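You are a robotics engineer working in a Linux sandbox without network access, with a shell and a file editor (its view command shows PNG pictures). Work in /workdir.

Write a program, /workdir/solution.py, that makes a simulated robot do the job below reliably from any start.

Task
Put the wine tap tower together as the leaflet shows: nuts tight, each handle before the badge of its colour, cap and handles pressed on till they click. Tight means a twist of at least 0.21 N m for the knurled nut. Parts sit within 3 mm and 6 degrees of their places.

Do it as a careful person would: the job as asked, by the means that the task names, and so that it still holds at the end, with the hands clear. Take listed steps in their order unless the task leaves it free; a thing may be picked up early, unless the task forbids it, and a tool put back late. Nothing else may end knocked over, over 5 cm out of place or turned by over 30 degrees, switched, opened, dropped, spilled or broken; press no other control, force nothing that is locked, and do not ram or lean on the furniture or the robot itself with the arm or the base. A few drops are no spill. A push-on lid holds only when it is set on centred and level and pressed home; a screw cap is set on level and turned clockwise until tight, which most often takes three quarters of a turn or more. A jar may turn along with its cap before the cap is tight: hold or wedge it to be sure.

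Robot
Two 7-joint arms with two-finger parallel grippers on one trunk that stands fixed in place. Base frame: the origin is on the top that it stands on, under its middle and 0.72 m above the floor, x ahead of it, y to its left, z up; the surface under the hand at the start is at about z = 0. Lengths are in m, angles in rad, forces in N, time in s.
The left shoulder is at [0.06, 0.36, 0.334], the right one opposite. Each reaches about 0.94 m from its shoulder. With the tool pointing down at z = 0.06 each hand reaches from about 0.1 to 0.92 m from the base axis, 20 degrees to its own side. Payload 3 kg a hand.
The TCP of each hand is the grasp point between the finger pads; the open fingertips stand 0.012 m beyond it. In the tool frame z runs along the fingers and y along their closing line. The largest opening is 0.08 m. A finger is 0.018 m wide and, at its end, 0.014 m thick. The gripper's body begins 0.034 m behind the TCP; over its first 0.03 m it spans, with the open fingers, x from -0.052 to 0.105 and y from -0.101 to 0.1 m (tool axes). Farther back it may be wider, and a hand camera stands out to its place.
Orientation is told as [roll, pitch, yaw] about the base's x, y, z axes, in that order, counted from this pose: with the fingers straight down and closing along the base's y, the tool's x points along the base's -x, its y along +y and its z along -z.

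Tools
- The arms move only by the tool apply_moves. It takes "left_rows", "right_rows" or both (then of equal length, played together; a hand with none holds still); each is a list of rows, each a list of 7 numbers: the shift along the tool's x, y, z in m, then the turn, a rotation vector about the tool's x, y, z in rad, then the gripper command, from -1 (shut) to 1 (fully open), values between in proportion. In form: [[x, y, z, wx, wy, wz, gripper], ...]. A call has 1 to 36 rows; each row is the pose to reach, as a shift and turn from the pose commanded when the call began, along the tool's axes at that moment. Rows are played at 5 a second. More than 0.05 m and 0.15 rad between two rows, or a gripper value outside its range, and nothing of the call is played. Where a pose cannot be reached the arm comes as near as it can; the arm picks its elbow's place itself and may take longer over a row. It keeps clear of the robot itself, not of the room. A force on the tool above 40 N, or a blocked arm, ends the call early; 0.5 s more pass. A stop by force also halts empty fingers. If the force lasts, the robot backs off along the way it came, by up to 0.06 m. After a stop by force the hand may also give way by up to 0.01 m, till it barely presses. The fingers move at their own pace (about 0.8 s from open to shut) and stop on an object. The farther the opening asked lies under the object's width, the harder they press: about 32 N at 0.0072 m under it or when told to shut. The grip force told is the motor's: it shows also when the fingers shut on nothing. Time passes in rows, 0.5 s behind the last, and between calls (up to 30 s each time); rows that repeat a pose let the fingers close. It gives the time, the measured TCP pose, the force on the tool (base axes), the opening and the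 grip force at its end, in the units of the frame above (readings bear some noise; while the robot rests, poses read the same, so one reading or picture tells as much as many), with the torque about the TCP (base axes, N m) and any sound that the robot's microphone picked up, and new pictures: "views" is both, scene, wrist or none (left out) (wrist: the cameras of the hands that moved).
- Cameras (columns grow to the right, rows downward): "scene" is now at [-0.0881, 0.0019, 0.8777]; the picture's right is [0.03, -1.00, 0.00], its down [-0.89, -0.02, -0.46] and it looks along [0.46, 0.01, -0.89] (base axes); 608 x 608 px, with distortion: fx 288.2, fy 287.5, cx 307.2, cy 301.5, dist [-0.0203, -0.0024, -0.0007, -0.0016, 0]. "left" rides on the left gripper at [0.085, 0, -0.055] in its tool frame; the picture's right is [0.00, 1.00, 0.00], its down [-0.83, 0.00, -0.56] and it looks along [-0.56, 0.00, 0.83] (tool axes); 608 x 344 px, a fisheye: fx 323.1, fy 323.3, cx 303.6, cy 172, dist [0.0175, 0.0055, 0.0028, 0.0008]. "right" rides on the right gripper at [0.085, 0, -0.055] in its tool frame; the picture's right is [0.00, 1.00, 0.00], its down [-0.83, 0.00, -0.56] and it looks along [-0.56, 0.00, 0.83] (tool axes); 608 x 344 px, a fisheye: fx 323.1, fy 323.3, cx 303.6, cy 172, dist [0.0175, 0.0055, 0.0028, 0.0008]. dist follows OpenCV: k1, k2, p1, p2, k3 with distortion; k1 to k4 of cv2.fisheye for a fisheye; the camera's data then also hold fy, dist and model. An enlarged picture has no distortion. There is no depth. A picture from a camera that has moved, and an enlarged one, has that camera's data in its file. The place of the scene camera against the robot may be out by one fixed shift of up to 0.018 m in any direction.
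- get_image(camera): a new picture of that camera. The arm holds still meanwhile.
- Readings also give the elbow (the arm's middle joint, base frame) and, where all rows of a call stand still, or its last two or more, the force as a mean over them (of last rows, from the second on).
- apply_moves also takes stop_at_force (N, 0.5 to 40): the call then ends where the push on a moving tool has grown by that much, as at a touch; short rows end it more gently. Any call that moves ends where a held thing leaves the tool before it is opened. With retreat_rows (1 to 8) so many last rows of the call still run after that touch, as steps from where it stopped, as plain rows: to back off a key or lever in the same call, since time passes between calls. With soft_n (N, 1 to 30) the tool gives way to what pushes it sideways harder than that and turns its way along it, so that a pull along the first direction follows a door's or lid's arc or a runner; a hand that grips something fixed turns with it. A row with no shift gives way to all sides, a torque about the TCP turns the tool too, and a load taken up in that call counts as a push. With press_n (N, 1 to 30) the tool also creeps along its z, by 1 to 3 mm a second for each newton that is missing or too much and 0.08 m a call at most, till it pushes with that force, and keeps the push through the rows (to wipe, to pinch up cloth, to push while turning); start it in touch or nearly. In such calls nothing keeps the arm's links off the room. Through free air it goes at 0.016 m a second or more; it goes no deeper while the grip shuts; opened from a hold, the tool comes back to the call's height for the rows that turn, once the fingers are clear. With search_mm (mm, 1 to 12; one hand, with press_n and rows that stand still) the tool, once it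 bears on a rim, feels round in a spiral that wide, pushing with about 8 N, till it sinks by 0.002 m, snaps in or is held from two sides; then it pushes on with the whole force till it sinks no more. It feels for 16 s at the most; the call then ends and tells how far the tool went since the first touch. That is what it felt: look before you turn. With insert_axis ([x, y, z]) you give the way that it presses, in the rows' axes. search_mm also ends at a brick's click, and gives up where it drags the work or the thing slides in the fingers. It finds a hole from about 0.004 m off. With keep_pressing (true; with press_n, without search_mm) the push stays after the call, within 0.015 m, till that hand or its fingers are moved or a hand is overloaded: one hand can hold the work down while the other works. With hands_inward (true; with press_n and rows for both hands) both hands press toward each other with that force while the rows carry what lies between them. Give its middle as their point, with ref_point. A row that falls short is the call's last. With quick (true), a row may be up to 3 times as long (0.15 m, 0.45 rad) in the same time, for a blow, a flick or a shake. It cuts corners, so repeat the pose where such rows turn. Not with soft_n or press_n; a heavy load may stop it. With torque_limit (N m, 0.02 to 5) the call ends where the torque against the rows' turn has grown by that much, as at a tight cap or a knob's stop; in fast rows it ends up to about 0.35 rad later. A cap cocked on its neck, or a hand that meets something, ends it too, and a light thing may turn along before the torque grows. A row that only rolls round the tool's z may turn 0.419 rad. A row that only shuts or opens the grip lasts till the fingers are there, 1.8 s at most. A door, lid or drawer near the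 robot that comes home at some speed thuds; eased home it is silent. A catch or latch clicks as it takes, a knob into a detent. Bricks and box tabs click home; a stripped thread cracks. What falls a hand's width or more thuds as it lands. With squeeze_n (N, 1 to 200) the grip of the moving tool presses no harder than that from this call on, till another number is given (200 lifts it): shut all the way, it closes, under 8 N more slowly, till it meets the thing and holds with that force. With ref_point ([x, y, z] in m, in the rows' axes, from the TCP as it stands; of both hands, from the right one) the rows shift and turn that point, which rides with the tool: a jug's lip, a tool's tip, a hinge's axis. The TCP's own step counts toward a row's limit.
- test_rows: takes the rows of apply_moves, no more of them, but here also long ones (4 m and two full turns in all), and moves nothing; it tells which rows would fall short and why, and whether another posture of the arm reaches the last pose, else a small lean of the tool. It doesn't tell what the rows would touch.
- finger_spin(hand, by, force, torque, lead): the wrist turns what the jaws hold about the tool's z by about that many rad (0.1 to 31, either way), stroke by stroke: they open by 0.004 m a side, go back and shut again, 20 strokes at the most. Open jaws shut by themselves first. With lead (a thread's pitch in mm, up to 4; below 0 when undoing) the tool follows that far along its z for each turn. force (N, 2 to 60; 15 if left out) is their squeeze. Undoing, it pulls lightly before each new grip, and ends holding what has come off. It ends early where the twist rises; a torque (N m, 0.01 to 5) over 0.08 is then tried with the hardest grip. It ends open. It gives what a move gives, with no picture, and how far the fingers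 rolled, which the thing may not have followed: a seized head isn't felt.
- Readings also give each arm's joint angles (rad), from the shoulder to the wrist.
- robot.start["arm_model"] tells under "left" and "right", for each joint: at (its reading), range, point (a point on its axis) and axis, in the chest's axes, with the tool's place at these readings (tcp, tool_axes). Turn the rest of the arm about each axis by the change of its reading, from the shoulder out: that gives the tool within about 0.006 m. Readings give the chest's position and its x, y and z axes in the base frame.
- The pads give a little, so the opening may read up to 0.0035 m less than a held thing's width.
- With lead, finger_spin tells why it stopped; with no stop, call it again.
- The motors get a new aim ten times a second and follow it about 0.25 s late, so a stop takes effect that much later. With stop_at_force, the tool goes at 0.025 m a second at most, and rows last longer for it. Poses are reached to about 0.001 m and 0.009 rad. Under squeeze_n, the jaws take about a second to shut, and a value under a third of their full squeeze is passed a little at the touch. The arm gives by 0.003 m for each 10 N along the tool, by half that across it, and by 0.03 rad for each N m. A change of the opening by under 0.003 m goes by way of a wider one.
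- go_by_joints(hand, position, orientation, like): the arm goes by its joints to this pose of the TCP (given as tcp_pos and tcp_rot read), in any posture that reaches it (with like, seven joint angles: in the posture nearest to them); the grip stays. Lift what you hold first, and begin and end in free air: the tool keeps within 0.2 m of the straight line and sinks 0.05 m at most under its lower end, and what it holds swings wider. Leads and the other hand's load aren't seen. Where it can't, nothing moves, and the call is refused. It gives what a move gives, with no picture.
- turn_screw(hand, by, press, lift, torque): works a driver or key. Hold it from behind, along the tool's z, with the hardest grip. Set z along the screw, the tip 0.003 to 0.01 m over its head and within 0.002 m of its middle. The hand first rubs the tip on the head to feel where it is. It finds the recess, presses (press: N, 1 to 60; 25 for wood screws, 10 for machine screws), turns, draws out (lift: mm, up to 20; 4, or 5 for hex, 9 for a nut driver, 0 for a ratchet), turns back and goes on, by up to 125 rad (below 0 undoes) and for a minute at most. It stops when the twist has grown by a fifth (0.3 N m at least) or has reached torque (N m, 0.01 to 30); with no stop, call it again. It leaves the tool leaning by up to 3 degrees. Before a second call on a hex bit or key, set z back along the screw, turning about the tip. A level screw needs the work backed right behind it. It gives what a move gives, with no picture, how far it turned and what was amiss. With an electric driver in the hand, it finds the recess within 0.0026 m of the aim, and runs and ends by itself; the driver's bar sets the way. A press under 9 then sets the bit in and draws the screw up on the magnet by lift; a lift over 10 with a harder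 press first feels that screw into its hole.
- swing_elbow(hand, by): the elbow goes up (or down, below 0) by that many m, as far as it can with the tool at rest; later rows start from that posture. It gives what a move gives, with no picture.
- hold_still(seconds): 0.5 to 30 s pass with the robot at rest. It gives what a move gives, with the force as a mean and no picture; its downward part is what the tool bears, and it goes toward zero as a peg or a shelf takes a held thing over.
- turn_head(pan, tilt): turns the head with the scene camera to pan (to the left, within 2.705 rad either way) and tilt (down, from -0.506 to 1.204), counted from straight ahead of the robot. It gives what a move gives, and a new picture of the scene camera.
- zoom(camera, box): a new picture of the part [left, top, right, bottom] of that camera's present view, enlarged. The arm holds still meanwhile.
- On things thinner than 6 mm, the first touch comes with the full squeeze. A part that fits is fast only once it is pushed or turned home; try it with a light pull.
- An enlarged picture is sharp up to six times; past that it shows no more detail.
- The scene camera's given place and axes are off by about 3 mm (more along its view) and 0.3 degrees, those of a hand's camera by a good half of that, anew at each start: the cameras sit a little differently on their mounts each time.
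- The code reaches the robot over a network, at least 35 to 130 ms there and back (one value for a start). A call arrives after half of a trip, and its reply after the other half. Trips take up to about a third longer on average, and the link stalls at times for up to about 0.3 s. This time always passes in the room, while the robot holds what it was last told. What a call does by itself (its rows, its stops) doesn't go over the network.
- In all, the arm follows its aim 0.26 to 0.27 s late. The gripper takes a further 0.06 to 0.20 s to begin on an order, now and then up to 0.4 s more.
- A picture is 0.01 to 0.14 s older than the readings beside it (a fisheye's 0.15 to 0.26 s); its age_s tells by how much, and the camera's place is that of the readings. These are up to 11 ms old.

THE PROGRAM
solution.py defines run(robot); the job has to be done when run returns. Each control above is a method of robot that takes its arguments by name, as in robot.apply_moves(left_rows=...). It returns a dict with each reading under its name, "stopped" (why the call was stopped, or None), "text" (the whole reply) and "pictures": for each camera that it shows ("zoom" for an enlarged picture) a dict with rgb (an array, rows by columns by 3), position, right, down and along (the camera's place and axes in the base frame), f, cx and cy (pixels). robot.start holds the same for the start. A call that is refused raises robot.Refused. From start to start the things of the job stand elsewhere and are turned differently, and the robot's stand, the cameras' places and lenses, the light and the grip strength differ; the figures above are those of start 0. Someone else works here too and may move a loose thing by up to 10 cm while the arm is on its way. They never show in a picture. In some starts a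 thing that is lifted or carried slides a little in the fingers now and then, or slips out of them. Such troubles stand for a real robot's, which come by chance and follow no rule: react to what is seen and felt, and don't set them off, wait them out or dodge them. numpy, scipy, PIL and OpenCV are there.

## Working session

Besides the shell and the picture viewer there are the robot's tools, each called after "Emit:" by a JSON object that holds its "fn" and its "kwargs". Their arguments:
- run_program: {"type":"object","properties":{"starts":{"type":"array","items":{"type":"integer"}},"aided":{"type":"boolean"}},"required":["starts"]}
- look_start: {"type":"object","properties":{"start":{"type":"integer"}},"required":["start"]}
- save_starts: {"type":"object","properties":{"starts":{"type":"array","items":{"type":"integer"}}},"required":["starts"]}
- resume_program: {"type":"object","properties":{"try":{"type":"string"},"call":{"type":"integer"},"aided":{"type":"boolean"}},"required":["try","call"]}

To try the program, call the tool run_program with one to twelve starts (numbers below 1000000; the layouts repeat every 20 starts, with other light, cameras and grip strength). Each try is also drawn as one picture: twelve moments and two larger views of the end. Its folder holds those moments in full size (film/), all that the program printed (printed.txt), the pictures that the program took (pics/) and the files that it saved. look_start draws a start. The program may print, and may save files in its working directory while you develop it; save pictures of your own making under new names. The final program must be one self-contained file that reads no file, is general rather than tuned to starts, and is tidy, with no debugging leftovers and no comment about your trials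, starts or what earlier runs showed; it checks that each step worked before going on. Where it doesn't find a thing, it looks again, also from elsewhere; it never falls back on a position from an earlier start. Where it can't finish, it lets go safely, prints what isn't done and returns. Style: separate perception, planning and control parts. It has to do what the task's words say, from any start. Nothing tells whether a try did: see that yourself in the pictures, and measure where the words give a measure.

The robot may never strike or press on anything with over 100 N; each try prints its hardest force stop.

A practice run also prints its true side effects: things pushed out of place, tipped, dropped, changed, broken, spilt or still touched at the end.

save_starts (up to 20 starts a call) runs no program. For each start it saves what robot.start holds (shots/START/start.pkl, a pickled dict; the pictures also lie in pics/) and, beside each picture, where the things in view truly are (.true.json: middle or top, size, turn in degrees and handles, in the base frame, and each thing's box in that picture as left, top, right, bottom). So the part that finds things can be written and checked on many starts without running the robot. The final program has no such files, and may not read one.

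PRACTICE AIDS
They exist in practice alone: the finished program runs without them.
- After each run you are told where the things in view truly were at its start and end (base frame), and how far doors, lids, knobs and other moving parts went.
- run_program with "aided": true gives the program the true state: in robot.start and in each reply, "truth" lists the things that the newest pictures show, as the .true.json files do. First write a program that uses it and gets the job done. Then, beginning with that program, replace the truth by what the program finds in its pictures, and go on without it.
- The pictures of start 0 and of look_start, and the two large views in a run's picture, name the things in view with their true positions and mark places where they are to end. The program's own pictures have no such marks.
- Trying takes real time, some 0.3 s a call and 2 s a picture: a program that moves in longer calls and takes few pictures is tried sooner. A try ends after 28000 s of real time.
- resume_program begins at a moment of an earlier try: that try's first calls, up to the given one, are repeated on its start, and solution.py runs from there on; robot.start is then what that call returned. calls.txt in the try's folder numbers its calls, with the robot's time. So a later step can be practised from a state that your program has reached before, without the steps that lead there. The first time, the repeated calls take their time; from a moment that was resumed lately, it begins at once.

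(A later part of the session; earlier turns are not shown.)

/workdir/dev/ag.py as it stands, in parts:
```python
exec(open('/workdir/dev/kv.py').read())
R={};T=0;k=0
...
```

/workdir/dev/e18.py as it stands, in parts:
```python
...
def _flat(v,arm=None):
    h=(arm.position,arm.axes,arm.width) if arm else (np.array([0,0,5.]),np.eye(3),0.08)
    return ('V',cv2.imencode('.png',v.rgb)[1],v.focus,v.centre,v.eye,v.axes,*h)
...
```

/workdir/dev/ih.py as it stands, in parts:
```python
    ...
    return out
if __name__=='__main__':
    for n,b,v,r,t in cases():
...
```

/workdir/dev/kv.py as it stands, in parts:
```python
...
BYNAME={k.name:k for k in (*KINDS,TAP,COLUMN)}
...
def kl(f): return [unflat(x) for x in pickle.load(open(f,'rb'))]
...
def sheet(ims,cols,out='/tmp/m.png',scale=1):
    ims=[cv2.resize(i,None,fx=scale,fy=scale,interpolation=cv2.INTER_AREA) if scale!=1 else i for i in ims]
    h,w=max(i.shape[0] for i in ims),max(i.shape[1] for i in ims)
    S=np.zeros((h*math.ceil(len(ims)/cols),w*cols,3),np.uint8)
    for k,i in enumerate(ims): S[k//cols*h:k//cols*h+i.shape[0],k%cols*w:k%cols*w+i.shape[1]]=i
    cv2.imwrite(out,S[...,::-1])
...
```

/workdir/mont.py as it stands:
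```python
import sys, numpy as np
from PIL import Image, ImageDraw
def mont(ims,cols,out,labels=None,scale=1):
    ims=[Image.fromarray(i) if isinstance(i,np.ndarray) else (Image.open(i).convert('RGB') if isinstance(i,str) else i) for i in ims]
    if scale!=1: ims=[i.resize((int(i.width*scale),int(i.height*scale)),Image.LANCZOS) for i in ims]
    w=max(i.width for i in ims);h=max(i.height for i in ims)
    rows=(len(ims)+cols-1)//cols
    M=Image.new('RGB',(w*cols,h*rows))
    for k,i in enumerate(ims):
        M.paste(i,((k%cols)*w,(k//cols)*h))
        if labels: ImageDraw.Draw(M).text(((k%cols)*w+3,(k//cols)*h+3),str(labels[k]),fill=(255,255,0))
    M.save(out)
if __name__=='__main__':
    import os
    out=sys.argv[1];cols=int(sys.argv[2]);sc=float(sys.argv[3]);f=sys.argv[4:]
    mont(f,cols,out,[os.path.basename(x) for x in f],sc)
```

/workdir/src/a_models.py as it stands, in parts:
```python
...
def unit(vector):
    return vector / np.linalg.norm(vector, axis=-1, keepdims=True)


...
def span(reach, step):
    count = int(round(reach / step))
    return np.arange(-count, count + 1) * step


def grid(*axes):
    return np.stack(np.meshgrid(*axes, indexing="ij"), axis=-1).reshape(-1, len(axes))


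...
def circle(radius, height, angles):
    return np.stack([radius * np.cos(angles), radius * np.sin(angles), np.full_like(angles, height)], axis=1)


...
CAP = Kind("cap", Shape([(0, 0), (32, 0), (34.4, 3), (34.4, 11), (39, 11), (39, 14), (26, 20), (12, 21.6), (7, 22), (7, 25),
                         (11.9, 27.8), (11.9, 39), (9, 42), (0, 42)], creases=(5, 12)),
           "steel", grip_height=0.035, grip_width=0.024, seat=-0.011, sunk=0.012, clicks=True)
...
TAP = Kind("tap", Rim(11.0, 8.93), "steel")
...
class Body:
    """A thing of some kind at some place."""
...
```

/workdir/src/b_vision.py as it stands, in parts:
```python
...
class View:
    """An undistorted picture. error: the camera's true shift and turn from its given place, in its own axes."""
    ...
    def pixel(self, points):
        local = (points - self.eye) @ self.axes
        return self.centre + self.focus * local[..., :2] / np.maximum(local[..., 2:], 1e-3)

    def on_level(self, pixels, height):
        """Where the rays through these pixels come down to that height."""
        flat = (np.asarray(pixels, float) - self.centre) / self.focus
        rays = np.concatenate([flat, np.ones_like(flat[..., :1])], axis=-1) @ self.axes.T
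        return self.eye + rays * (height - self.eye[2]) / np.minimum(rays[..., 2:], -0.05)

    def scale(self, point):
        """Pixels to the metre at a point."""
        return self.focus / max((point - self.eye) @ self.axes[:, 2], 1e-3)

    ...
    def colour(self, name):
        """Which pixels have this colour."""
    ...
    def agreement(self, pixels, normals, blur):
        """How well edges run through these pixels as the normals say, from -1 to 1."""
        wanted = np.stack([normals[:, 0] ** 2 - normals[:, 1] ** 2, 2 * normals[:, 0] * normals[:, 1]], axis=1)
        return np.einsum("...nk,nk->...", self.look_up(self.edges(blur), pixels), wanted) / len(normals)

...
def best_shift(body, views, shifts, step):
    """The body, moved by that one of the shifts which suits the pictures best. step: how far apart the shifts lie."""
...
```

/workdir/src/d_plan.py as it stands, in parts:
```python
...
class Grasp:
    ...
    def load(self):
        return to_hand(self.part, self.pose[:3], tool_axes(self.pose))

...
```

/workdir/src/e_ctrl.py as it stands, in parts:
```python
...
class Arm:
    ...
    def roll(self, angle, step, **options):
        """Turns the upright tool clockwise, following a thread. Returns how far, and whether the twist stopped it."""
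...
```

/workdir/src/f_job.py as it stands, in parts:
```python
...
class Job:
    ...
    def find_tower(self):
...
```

```bash
cd /workdir; for d in runs/031_*; do echo "== ${d#*_}"; grep -v '^\s*$' $d/printed.txt | sed -e "s/'//g" -e 's/0\.\([0-9]\)/.\1/g' -e 's/, /,/g' | cut -c1-170; done
```

```text
== start0
0 cap [ .4  -.27  .08] []
1 lever [.34 .35 .1 ] [( lever,[.333,.353,.052],0)]
2 washer [.34 .01 .33] [(washer,[.348,.119,.017],180)]
3 nut [.33 0.   .29] [(ed nut,[-.418,.311,-.698],90)]
4 lever [.37 .39 .16] [( lever,[.402,.382,.007],95)]
5 washer [.39 .2  .29] [(washer,[.43,.273,.01],90)]
6 nut [ .28 -.25  .2 ] [(ed nut,[.283,-.236,.019],0),(er cap,[.405,-.258,.04],23)]
7 red handle [ .33 -.24  .27] [(handle,[.342,-.183,.019],87)]
8 nut skip the nut lies otherwise than it seemed to
9 yellow handle [ .35 -.04  .33] [(handle,[.356,-.028,.053],0)]
== start1
0 cap [ .44 -.22  .27] []
1 lever [.33 .35 .09] [( lever,[.263,.36,.015],90)]
2 washer [.32 .25 .32] [(washer,[.359,.251,.004],0)]
3 nut [ .24 -.19  .17] [(ed nut,[.266,-.153,.016],90)]
4 lever [.34 .4  .1 ] [( lever,[.286,.39,.015],95)]
5 washer [.31 .33 .09] [(washer,[.315,.338,.012],0)]
6 nut skip there is no free way for the left hand
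7 red handle [ .33 -.23  .26] [(handle,[.423,-.237,.027],103)]
8 washer [.32 .31 .06] [(washer,[.317,.309,.012],0)]
9 green handle [ .36 -.21  .32] [(handle,[.369,-.152,.015],95)]
== start10
0 cap [.44 .04 .3 ] []
1 lever [.33 .36 .09] [( lever,[.268,.364,.015],95)]
2 washer [.33 .25 .25] [(washer,[.331,.243,.004],0)]
3 nut [ .27 -.14  .21] [(ed nut,[.303,-.277,.023],90)]
4 lever [.34 .09 .32] [( lever,[.334,.094,.212],0)]
5 washer skip the fingers met something on their way round the washer
6 nut [ .28 -.13  .39] [(ed nut,[.289,-.156,.016],157)]
7 green handle [.38 .09 .34] [(handle,[.226,-.086,.024],86)]
8 lever [.36 .26 .26] [( lever,[.381,.211,.007],90)]
9 pink handle [ .34 -.31  .3 ] [(handle,[.352,-.293,.048],0)]
== start11
0 cap [ .41 -.28  .16] []
1 lever [.32 .36 .09] [( lever,[.331,.356,.052],0)]
2 washer [.28 .37 .17] [( lever,[.291,.367,.015],90),(washer,[.282,.341,.012],180)]
real slip
3 nut [ .24 -.24  .2 ] [(ed nut,[.188,-.216,.011],0)]
4 lever [.35 .39 .21] [( lever,[.416,.393,.007],90)]
5 washer [.38 .14 .52] [(washer,[.542,.255,.007],180)]
6 nut [ .24 -.17  .16] [(ed nut,[.236,-.171,.019],0)]
7 green handle [ .33 -.3   .14] [(handle,[.34,-.336,.019],87)]
8 nut [ .27 -.29  .07] [(ed nut,[.287,-.295,.019],0)]
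9 yellow handle [ .33 -.19  .16] [(handle,[.336,-.147,.011],87)]
== start12
0 cap [ .4  -.26  .08] []
1 lever [.32 .37 .1 ] [( lever,[.266,.375,.015],90),(washer,[.308,.342,.012],0)]
2 washer skip the fingers met something on their way round the washer
3 nut [ .3  -.12  .24] [(ed nut,[.13,-.227,.011],0)]
4 lever [.39 .16 .34] [( lever,[.42,.272,.026],39)]
5 washer [.35 .14 .27] []
6 nut [ .25 -.26  .08] [(ed nut,[.243,-.247,.019],0)]
7 pink handle [ .36 -.25  .23] [(handle,[.338,-.323,.048],0)]
8 washer skip the washer lies otherwise than it seemed to
9 yellow handle [ .34 -.13  .28] [(handle,[.346,-.123,.026],92)]
== start2
0 cap [ .46 -.08  .29] []
1 lever [.32 .37 .1 ] [( lever,[.258,.362,.015],90)]
2 washer [.3  .38 .2 ] [(washer,[.305,.373,.018],90),( lever,[.258,.366,.015],90)]
3 nut [ .33 -0.    .29] [(ed nut,[-.28,-.113,-.698],90)]
4 lever [.39 .01 .32] [( lever,[.421,.121,.216],67)]
5 washer [.31 .24 .26] []
real slip
6 nut [ .24 -.25  .05] [(ed nut,[.238,-.251,.019],0)]
7 green handle [ .34 -.25  .31] [(handle,[.351,-.227,.048],0)]
8 washer [.35 .18 .27] [(washer,[.295,.071,.022],90)]
9 yellow handle skip the fingers met something on their way round the yellow handle
== start3
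0 cap [ .45 -.02  .29] []
1 lever [.32 .37 .29] [( lever,[.293,.302,.015],90),(washer,[.283,.292,.012],0)]
2 washer [.39 .1  .35] [(washer,[.382,.044,.009],173)]
3 nut [ .26 -.24  .07] [(ed nut,[.304,-.225,.023],90)]
4 lever [.35 .4  .3 ] [( lever,[.42,.406,.007],95)]
5 washer [.26 .3  .2 ] [(washer,[.264,.303,.018],55)]
6 nut [.33 .04 .29] [(ed nut,[.302,-.192,.024],90)]
7 red handle [ .34 -.01  .33] [(handle,[.432,-.018,.011],86)]
8 nut [ .25 -.31  .14] [(ed nut,[.255,-.277,.019],180)]
9 yellow handle [ .35 -.11  .32] [(handle,[.614,-.03,.011],87)]
== start4
0 cap [ .41 -.28  .2 ] []
1 lever [.32 .37 .1 ] [( lever,[.297,.385,.015],90),(washer,[.292,.34,.012],0)]
2 washer skip the fingers met something on their way round the washer
3 nut [ .31 -.05  .28] [(ed nut,[.259,-.057,.023],180)]
4 lever [.38 .34 .34] [( lever,[.381,.388,.007],90)]
5 washer skip the fingers met something on their way round the washer
6 nut [ .23 -.22  .07] [(ed nut,[.235,-.234,.019],0)]
7 green handle [ .36 -.15  .28] [(handle,[.352,-.235,.048],0)]
8 washer skip the washer is no longer where it was
9 yellow handle [ .32 -.19  .21] [(handle,[.344,-.17,.02],97)]
== start5
0 cap [ .41 -.28  .15] []
1 lever [.34 .36 .23] [( lever,[.435,.399,.007],90)]
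2 washer [.34 .04 .29] []
3 nut [ .23 -.23  .06] [(ed nut,[-.176,.05,-.698],90)]
4 lever [.36 .41 .16] [( lever,[.463,.623,.007],90)]
5 washer [.34 .24 .24] [(washer,[.301,.158,.022],90)]
6 nut [ .24 -.16  .22] [(ed nut,[.298,-.35,.019],0),(ed nut,[.255,-.371,.019],0)]
7 red handle [ .32 -.24  .12] [(handle,[.384,-.247,.026],100)]
8 washer [.3  .33 .09] [(washer,[.304,.339,.012],180)]
9 pink handle [ .33 -.35  .13] []
== start6
0 cap [ .41 -.28  .17] []
1 lever [.34 .35 .29] [( lever,[.415,.393,.007],95)]
2 washer [.34 .05 .28] [(washer,[.35,.057,.017],0)]
3 nut [ .26 -.19  .07] [(ed nut,[.227,-.178,.019],0)]
4 lever [ .34 -.07  .33] [( lever,[.264,-.033,.019],95)]
5 washer [.35 .31 .27] [(washer,[.307,.386,.012],0)]
6 nut [ .25 -.35  .14] [(ed nut,[.269,-.406,.011],180)]
7 green handle [ .33 -.28  .26] [(handle,[.389,-.131,.011],87)]
8 washer [.33 .34 .19] [(washer,[.276,.333,.018],90)]
9 yellow handle [ .34 -.11  .3 ] [(handle,[.313,-.019,.024],86)]
== start7
0 cap [ .41 -.28  .16] []
1 lever [.33 .37 .25] [( lever,[.421,.366,.007],90)]
2 washer [.27 .35 .27] [(washer,[.271,.368,.012],0)]
3 nut [ .24 -.24  .13] [(ed nut,[.235,-.263,.019],0)]
4 lever [.34 .21 .27] [( lever,[.338,.125,.02],90)]
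5 washer [.32 .38 .14] [(washer,[.296,.355,.012],180)]
6 nut skip there is no free way for the left hand
7 green handle [ .33 -.28  .3 ] [(handle,[.352,-.24,.048],0)]
8 nut skip the nut lies otherwise than it seemed to
9 yellow handle [ .32 -.19  .13] [(handle,[.407,-.062,.011],86)]
== start9
0 cap [ .41 -.28  .2 ] []
1 lever [.35 .28 .26] [( lever,[.368,.237,.017],68)]
2 washer [.26 .3  .21] [(washer,[.195,.382,.01],90)]
3 nut [ .23 -.17  .19] [(ed nut,[.294,-.349,.024],90),(ed nut,[.236,-.297,.019],0)]
4 lever [.37 .29 .33] [( lever,[.359,.263,.018],70)]
5 washer [.3  .35 .06] []
6 nut [ .25 -.21  .12] [(ed nut,[.231,-.217,.024],90)]
7 green handle [ .32 -.3   .12] [(handle,[.305,-.308,.048],0)]
8 nut skip the nut lies otherwise than it seemed to
9 yellow handle [ .33 -.19  .14] [(handle,[.39,-.136,.015],94)]
```

```bash
cd /workdir && cat > dev/drops.py <<'E'
exec(open('/workdir/dev/kv.py').read())
def samples(pattern='/workdir/runs/031_*'):
    out=[]
    for d in sorted(glob.glob(pattern),key=lambda d:int(d.split('start')[1])):
        prev,before=kl(d+'/ref.pkl'); ref=prev
        for f in sorted(glob.glob(d+'/drop*.pkl')):
            name,where,vs,now,moved,sv,tr=kl(f)
            mine=[t for t in moved if name.split()[-1] in t['name'] and (name.split()[0] in t['name'])]
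            if not mine:
                mine=[t for t in tr if name.split()[-1] in t['name'] and name.split()[0] in t['name'] and not any(o['name']==t['name'] and np.linalg.norm(np.array(t['centre'])-o['centre'])<0.004 for o in before)]
            out.append(dict(id=d.split('start')[1]+'.'+f[-5],kind=BYNAME[name],where=where,heads=vs,prev=prev,ref=ref,now=now,before=before,views=sv,truth=mine[0] if mine else None,tr=tr))
            prev,before=vs,now
    return out
def crop(v,p,half=0.06,size=170):
    u=v.pixel(np.array(p)); s=half*v.scale(np.array(p))*2/size
    return cv2.warpAffine(v.rgb,np.array([[s,0,u[0]-s*size/2],[0,s,u[1]-s*size/2]]),(size,size),flags=cv2.WARP_INVERSE_MAP|cv2.INTER_LINEAR)
def label(im,t):
    im=im.copy(); cv2.putText(im,t,(2,12),0,0.42,(0,255,255),1,cv2.LINE_AA); return im
E
python3 - <<'E'
exec(open('/workdir/dev/drops.py').read())
S=samples(); print(len(S),[ (s['id'],s['kind'].name) for s in S if s['truth'] is None])
ims=[label(crop(s['views'][0],s['truth']['centre']),f"{s['id']} {s['truth']['tilt']}") for s in S if s['truth'] and s['truth']['centre'][2]>0 and s['views'] and (s['truth']['tilt'] not in(0,) or s['kind'] is CAP or abs(s['truth']['centre'][1]-0.05)<0.22)]
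print(len(ims)); sheet(ims,9,'/tmp/m.png')
E
```

```text
108 [('0.0', 'cap'), ('1.0', 'cap'), ('2.0', 'cap'), ('2.5', 'washer'), ('3.0', 'cap'), ('4.0', 'cap'), ('5.0', 'cap'), ('5.2', 'washer'), ('5.9', 'pink handle'), ('6.0', 'cap'), ('7.0', 'cap'), ('9.0', 'cap'), ('9.5', 'washer'), ('10.0', 'cap'), ('11.0', 'cap'), ('12.0', 'cap'), ('12.5', 'washer')]
65
```

View /tmp/m.png

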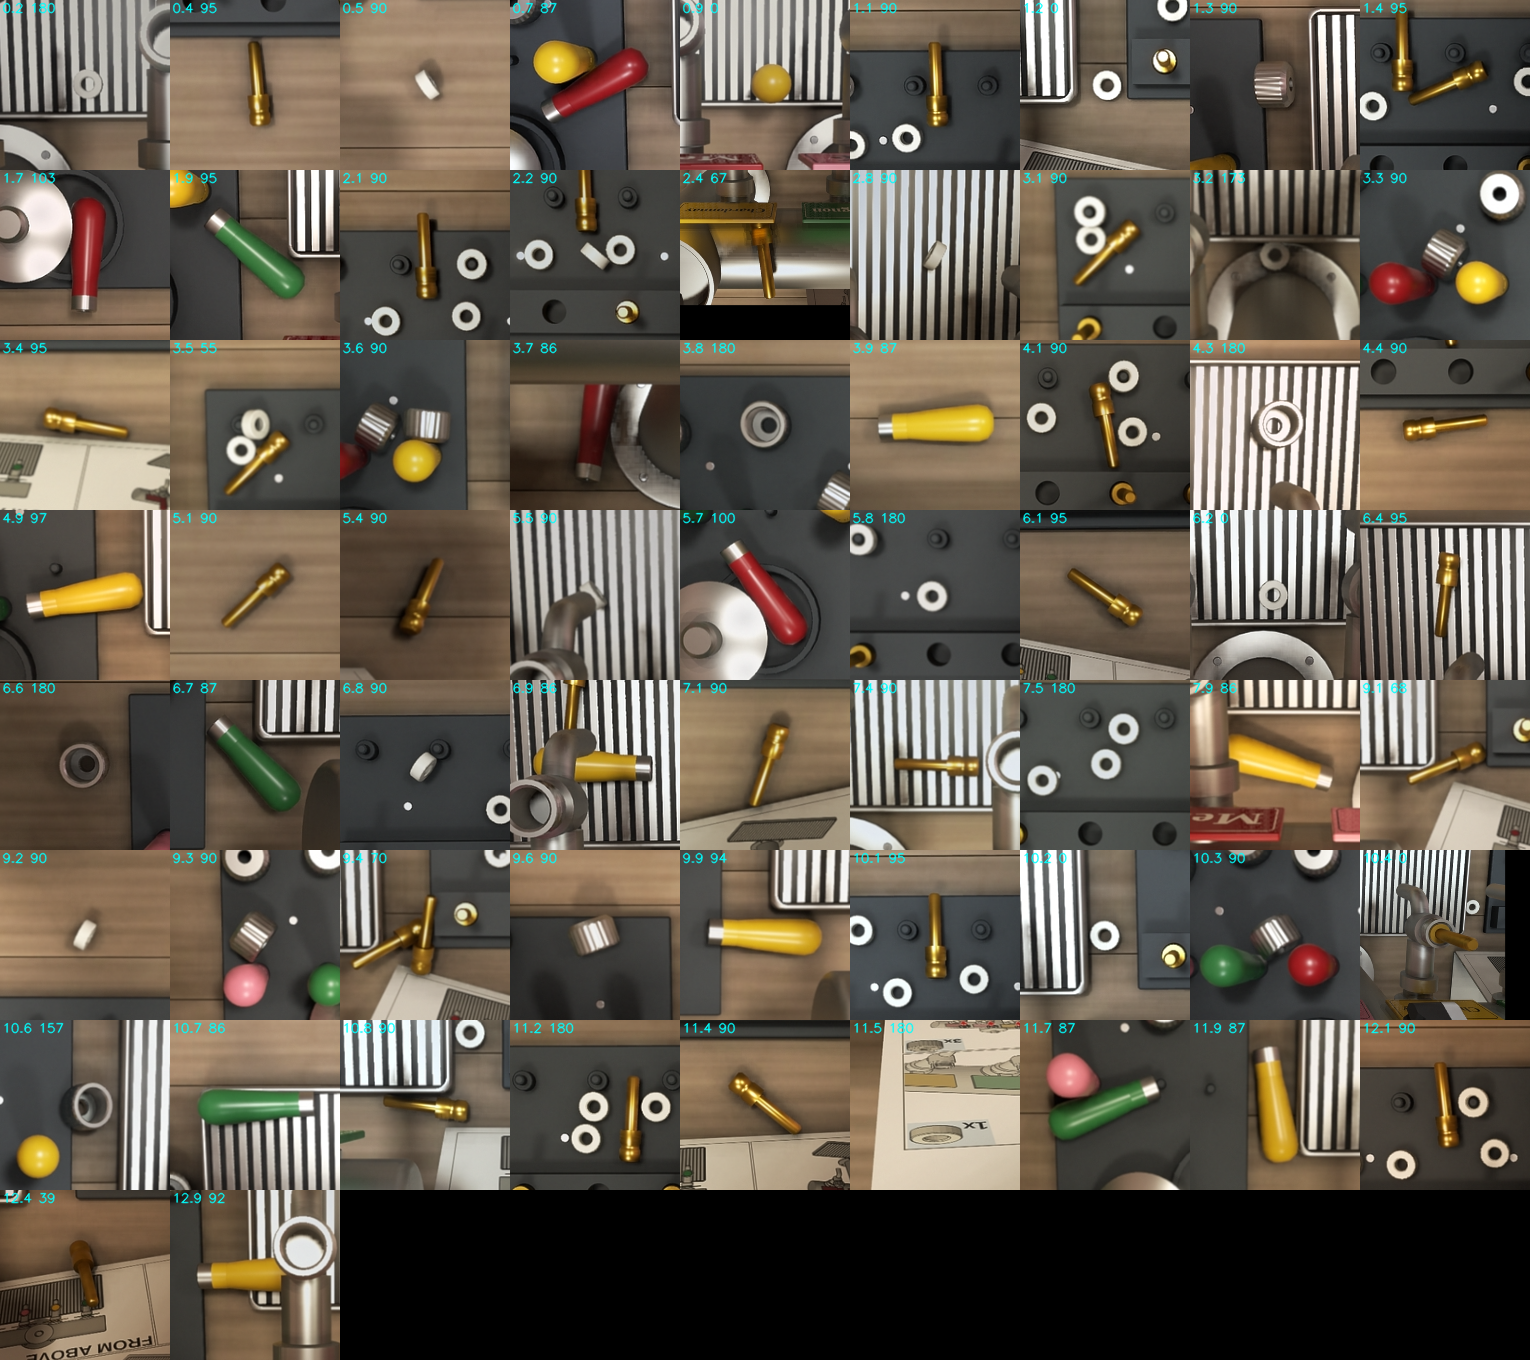

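```bash
cd /workdir && python3 - <<'E'
exec(open('/workdir/dev/drops.py').read())
S={s['id']:s for s in samples()}
ims=[]
for i in ('0.2','5.5'):
    s=S[i]
    for a,b in zip(s['prev'],s['heads']): ims.append(b.rgb)
    for a,b in zip(s['prev'],s['heads']):
        d=np.abs(cv2.GaussianBlur(a.tone,(0,0),2)-cv2.GaussianBlur(b.tone,(0,0),2)).max(-1)
        ims.append(cv2.cvtColor(np.clip(d*600,0,255).astype(np.uint8),cv2.COLOR_GRAY2RGB)); print(a.eye-b.eye,np.abs(a.axes-b.axes).max(),a.focus,np.median(d))
sheet(ims,3,scale=0.66)
E
```

```text
[0.0001 0.     0.    ] 0.00010000000000000005 1276.3 0.003469944
[0. 0. 0.] 9.999999999999996e-05 1210.0 0.0032014847
[0. 0. 0.] 0.0 1252.1 0.0023841858
[-0.0001  0.      0.    ] 0.0 1273.0 0.0034241676
[0. 0. 0.] 0.0 1203.2 0.0033416748
[0. 0. 0.] 0.0 1267.8 0.0028209686
```

View /tmp/m.png

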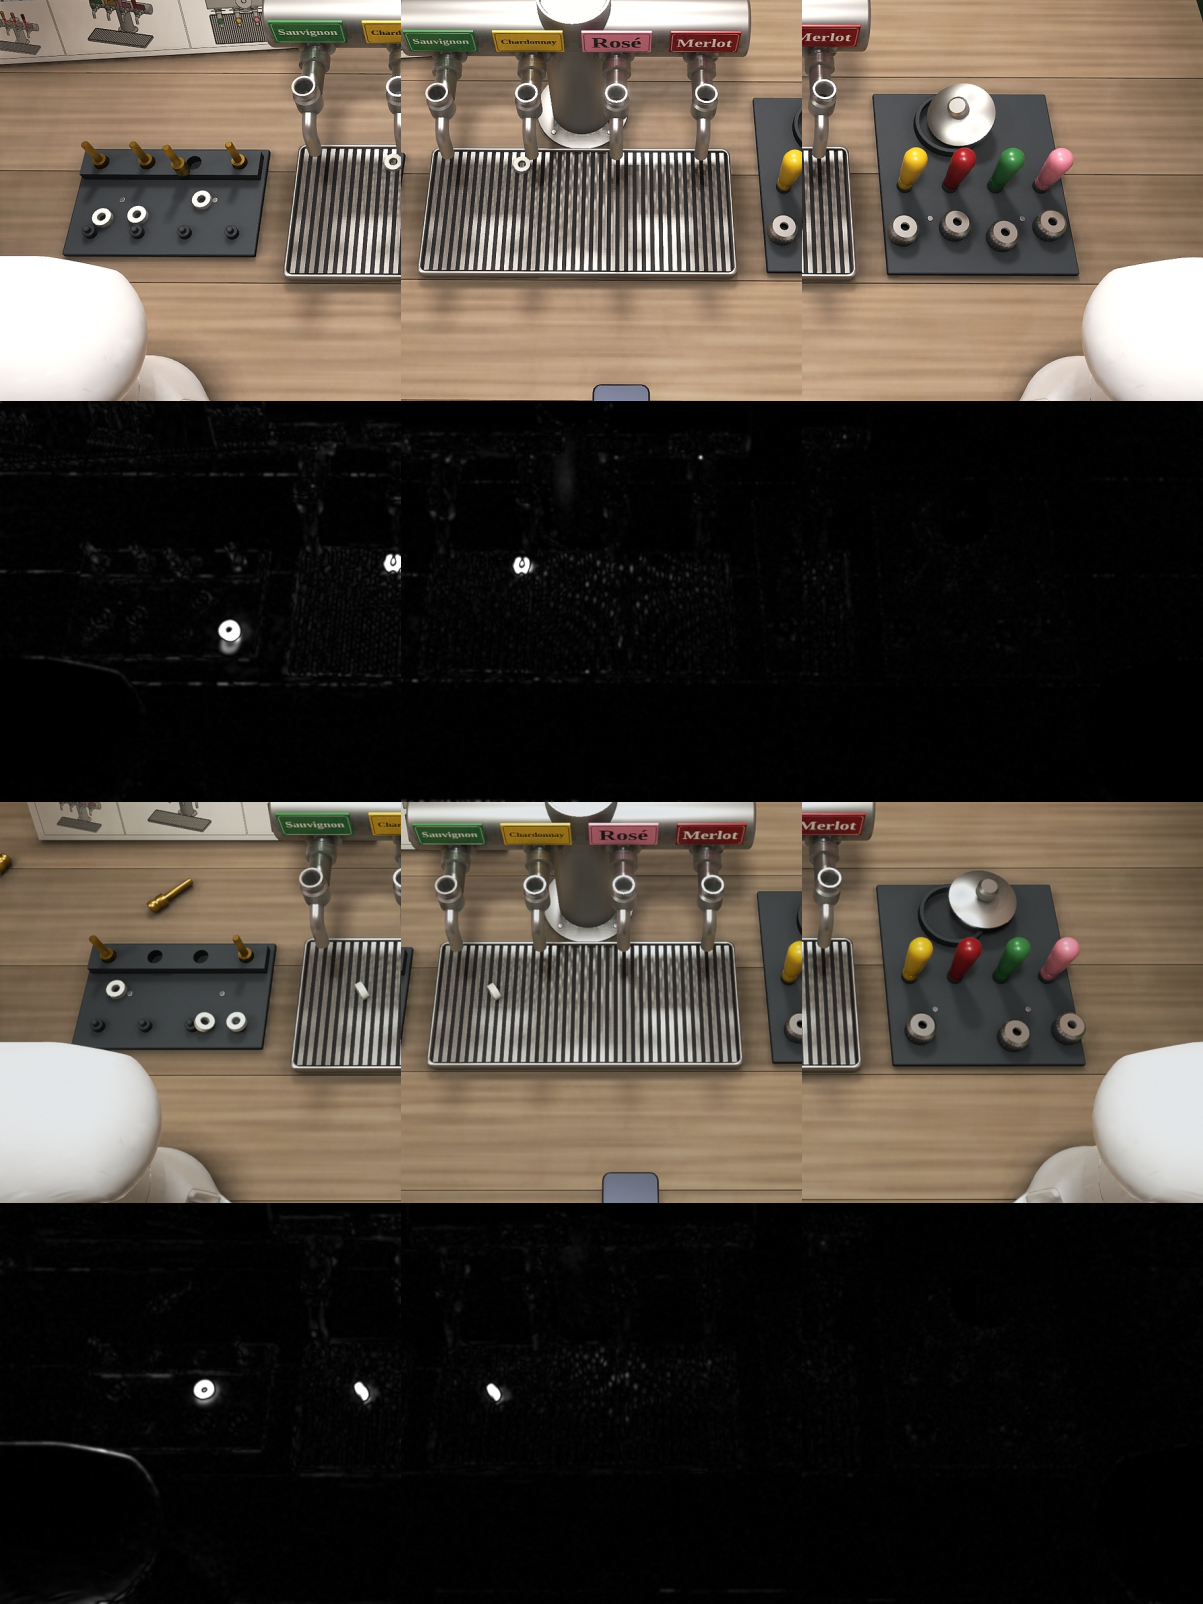

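```bash
cd /workdir && python3 - <<'E'
exec(open('/workdir/dev/drops.py').read())
ims=[]
for n in range(20):
    s=pickle.load(open(f'shots/{n}/start.pkl','rb')); 
for n in (0,1,2,3,4,5,6,7,9,10,11,12):
    f=sorted(glob.glob(f'runs/031_start{n}/pics/*scene.png'))[-1]
    im=cv2.imread(f)[...,::-1]; ims.append(label(cv2.resize(im[130:380,90:340],None,fx=1.5,fy=1.5,interpolation=cv2.INTER_CUBIC),str(n)))
sheet(ims,4)
E
```

```text
(no output)
```

View /tmp/m.png

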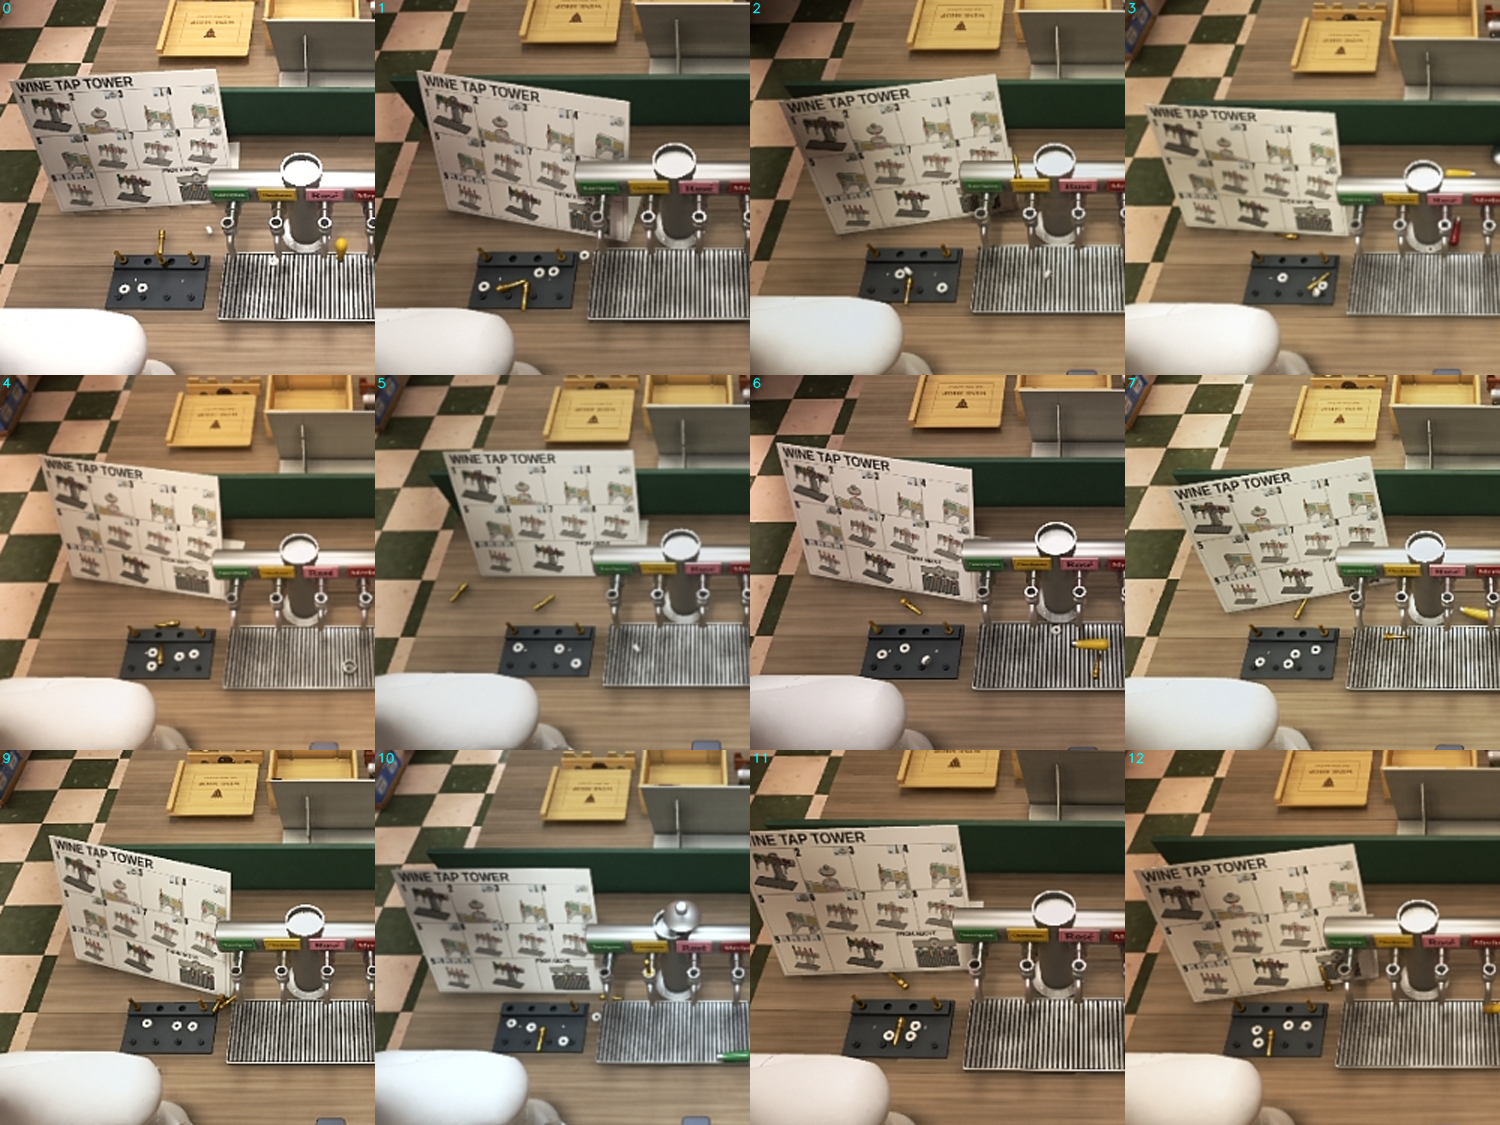

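```bash
cd /workdir && cat > dev/leaf.py <<'E'
exec(open('/workdir/dev/drops.py').read())
import json
TAPS=[np.array([0.334,y,0.204]) for y in (0.182,0.094,0.006,-0.082)]
def full_view(n,up=2.0):
    f=sorted(glob.glob(f'/workdir/runs/031_start{n}/pics/*scene.png'))[-1]
    j=json.load(open(f[:-4]+'.json')); im=cv2.imread(f)[...,::-1]
    K=np.array([[j.get('fx',j.get('f')),0,j['cx']],[0,j.get('fy',j.get('f')),j['cy']],[0,0,1]]); F=K[0,0]*up
    K2=np.array([[F,0,j['cx']*up],[0,F,j['cy']*up],[0,0,1]])
    m=cv2.initUndistortRectifyMap(K,np.array(j['dist']),None,K2,(int(608*up),)*2,cv2.CV_32FC1)
    return View(dict(rgb=cv2.remap(im,*m,cv2.INTER_CUBIC),f=F,cx=K2[0,2],cy=K2[1,2],position=j['position'],right=j['right'],down=j['down'],along=j['along']),np.zeros(6),[])
def head_shift(n):
    v=kl(f'/workdir/runs/031_start{n}/ref.pkl')[0][1]; v.screens=[]
    t=find_tower(v) 
    if t is None:
        b=[best_shift(Body(TAP,p),[v],grid(span(.025,.001),span(.025,.001),[0]),.001) for p in TAPS]
        return np.median([p-x.foot for p,x in zip(TAPS,b)],axis=0)
    return np.mean([p-x.foot for p,x in zip(TAPS,t.taps)],axis=0)
def rect(W,L,lean,yaw):
    left=np.array([-math.sin(yaw),math.cos(yaw),0]); up=np.array([math.cos(yaw)*math.sin(lean),math.sin(yaw)*math.sin(lean),math.cos(lean)])
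    return np.array([-W/2*left,W/2*left,W/2*left+L*up,-W/2*left+L*up])
def score(v,c,shifts,blur):
    pts=np.concatenate([np.linspace(a,b,25) for a,b in zip(c,np.roll(c,-1,0))]); tan=np.repeat(unit(np.roll(c,-1,0)-c),25,0)
    o=shifts.mean(0); n=unit((v.pixel(pts+o+1e-3*tan)-v.pixel(pts+o))[:,::-1]*[1,-1])
    return v.agreement(v.pixel(pts+shifts[:,None]),n,blur)
if __name__=='__main__':
  from scipy.optimize import minimize
  ims=[]
  for n in (0,1,2,3,4,5,6,7,9,10,11,12):
    v=full_view(n); d=head_shift(n); v.eye=v.eye+d
    sh=grid(np.arange(.36,.56,.005),np.arange(.3,.52,.005),[0])
    b=max(((s.max(),y,sh[s.argmax()]) for y in span(0.4,0.02) for s in [score(v,rect(.42,.297,.52,y),sh,2)]),key=lambda x:x[0])
    f=lambda p,bl:-score(v,rect(p[0],p[1],p[2],p[3]),np.array([[p[4],p[5],0]]),bl)[0]
    p=np.array([.42,.297,.52,b[1],*b[2][:2]])
    for bl in (4,2,1.4):
        p=minimize(f,p,args=(bl,),method='Nelder-Mead',options=dict(initial_simplex=p+np.vstack([np.zeros(6),np.diag([.01,.01,.03,.02,.005,.005])]),maxfev=1500)).x
    print(n,mm(d),round(b[0],2),p,round(-f(p,1.4),2))
    im=v.rgb.copy(); cv2.polylines(im,[v.pixel(rect(*p[:4])+[p[4],p[5],0]).astype(np.int32)],True,(255,0,0),1); ims.append(im[260:700,160:600])
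  sheet(ims,4,scale=.8)
E
python3 dev/leaf.py
```

```text
0 [8.0, 2.5, 0.0] 0.64 [0.4237 0.301  0.5616 0.0821 0.5077 0.4337] 0.72
1 [1.0, 3.0, 0.0] 0.67 [ 0.4275  0.3011  0.5376 -0.1734  0.443   0.3717] 0.73
2 [-11.0, 10.5, 0.0] 0.71 [0.4257 0.2998 0.5588 0.1639 0.4446 0.3586] 0.77
3 [7.0, -7.5, 0.0] 0.66 [ 0.4214  0.3024  0.5749 -0.054   0.4427  0.4683] 0.74
4 [1.5, -5.5, 0.0] 0.6 [ 0.4238  0.3015  0.5632 -0.1615  0.4952  0.4691] 0.7
5 [-5.0, 9.5, 0.0] 0.67 [0.4238 0.3045 0.5551 0.0152 0.5225 0.3752] 0.75
6 [-4.5, 11.0, 0.0] 0.69 [ 0.4249  0.3023  0.538  -0.1952  0.4749  0.4581] 0.76
7 [2.5, -2.0, 0.0] 0.5 [0.4334 0.3029 0.5533 0.2576 0.4679 0.3501] 0.7
9 [-1.0, 8.5, 0.0] 0.62 [ 0.4281  0.3034  0.5466 -0.2737  0.4444  0.4524] 0.73
10 [1.0, -8.5, 0.0] 0.63 [ 0.4288  0.3058  0.5472 -0.0164  0.4005  0.4438] 0.71
11 [0.5, 10.0, 0.0] 0.59 [0.4292 0.3041 0.5337 0.0538 0.444  0.4362] 0.71
12 [0.0, -12.0, 0.0] 0.65 [0.4281 0.2994 0.5486 0.1742 0.4088 0.3651] 0.75
```

View /tmp/m.png

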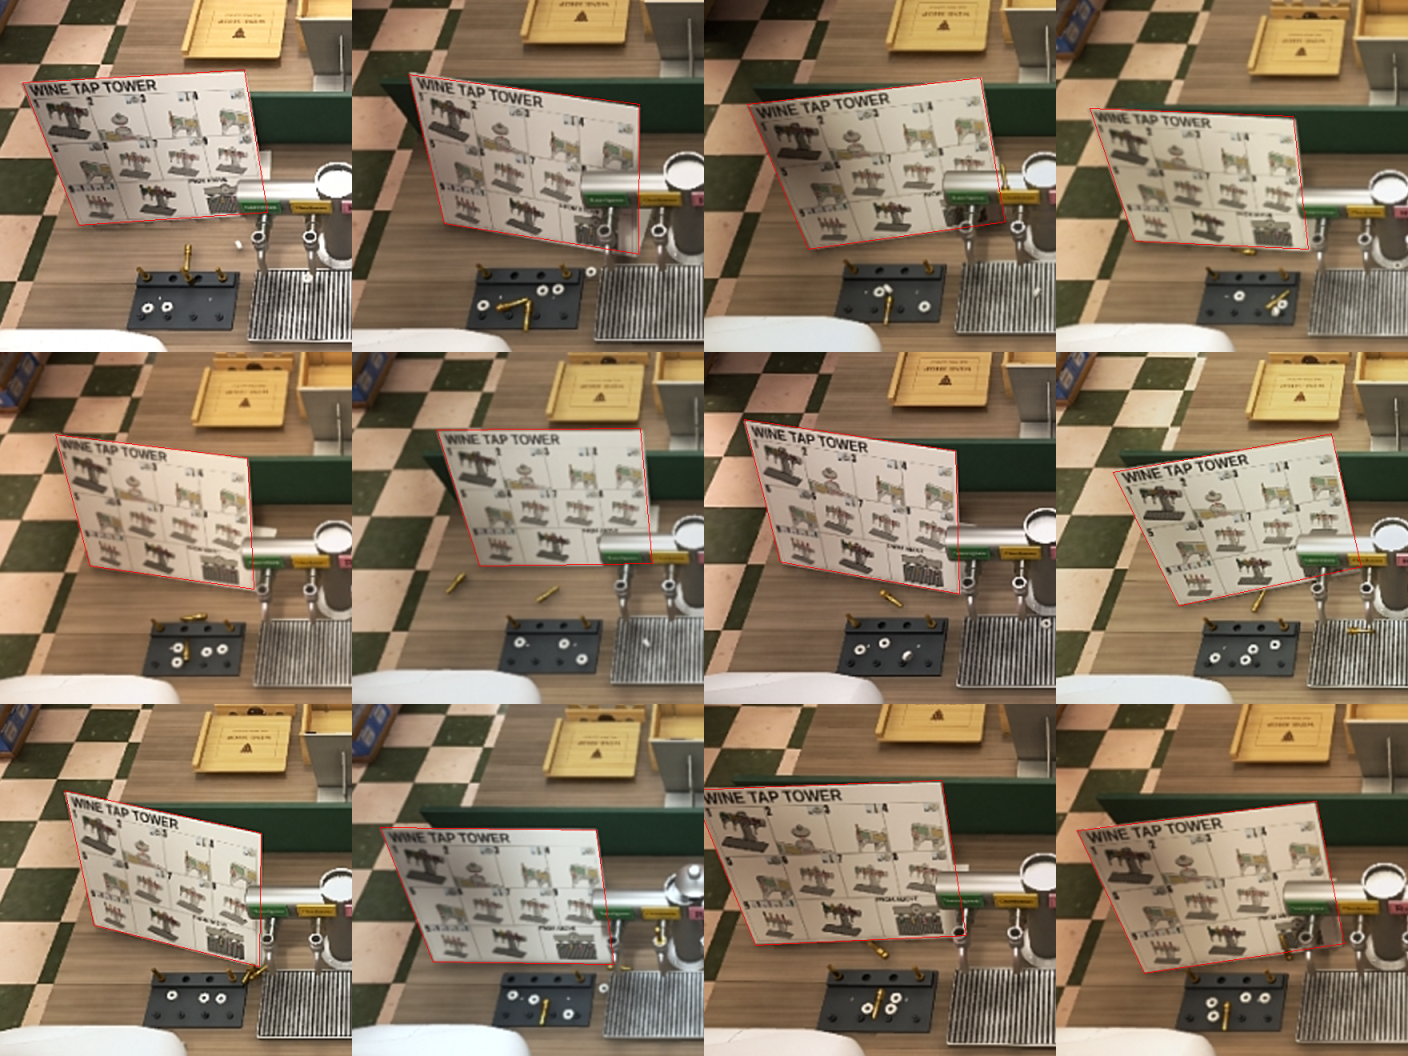

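```bash
cd /workdir && python3 - <<'E'
__name__='x'
exec(open('/workdir/dev/leaf.py').read())
def poly(im,v,P,col,up):
    cv2.polylines(im,[((v.pixel(np.array(P,float))+0.5)*up*8-4).astype(np.int32)],True,col,1,cv2.LINE_AA,3)
def box(x0,x1,y0,y1,z): return [(x0,y0,z),(x1,y0,z),(x1,y1,z),(x0,y1,z)]
A=np.linspace(0,2*math.pi,40)
ims=[]
for f,k,c in (('runs/029_start8/k0831_surveyF.pkl',1,(0.34,-0.25,0.01)),('runs/029_start16/k0701_surveyF.pkl',0,(0.31,0.33,0.01)),):
    v=kl(f)[0][k]; print(v.eye); up=3; im=cv2.resize(v.rgb,None,fx=up,fy=up,interpolation=cv2.INTER_CUBIC); im=(255*(im/255.)**0.55).astype(np.uint8)
    R=(255,0,0);C=(0,255,255)
    poly(im,v,box(.22,.448,-.374,-.166,.008),R,up); poly(im,v,box(.24,.368,.266,.474,.008),R,up); poly(im,v,box(.329,.359,.274,.466,.022),C,up)
    poly(im,v,box(.214,.372,-.13,.23,.018),R,up)
    for y in (-.192,-.244,-.296,-.348): poly(im,v,circle(.0042,.022,A)+[.324,y,0],C,up); poly(im,v,circle(.0042,.008,A)+[.324,y,0],R,up)
    for y in (.292,.344,.396,.448): poly(im,v,circle(.004,.024,A)+[.264,y,0],C,up); poly(im,v,circle(.0078,.016,A)+[.264,y,0],R,up)
    for r in (.035,.041): poly(im,v,circle(r,.018,A)+[.402,-.25,0],C,up)
    u=(v.pixel(np.array(c))*up).astype(int); im=np.pad(im,((500,500),(500,500),(0,0))); ims.append(im[u[1]+500-420:u[1]+500+420,u[0]+500-400:u[0]+500+400])
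sheet(ims,2)
v=full_view(3); v.eye=v.eye+head_shift(3); col=v.rgb[:,680:720].mean(1); g=v.colour('green')[:,680:720].mean(1); r=np.nonzero(g[250:500]>0.6)[0]+250; print(r.min(),r.max(),v.on_level([700,r.max()],0),[v.on_level([700,r.min()],h) for h in (0.05,0.1,0.15)])
v=kl('runs/029_start16/k0695_surveyF.pkl')[0][0]; g=v.colour('green')[:,250:350].mean(1); r=np.nonzero(g>0.6)[0]; print(v.eye,r.min(),r.max(),v.on_level([300,r.min()],0),[v.on_level([300,r.max()],h) for h in (0.05,0.1,0.15)])
E
```

```text
[ 0.371  -0.3861  0.4122]
[0.3633 0.3258 0.4083]
400 451 [ 0.7349 -0.1915  0.    ] [array([ 0.8335, -0.1914,  0.05  ]), array([ 0.7782, -0.1803,  0.1   ]), array([ 0.7229, -0.1692,  0.15  ])]
[0.6213 0.1491 0.4087] 463 538 [0.7282 0.044  0.    ] [array([0.7649, 0.0551, 0.05  ]), array([0.7449, 0.0682, 0.1   ]), array([0.7249, 0.0813, 0.15  ])]
```

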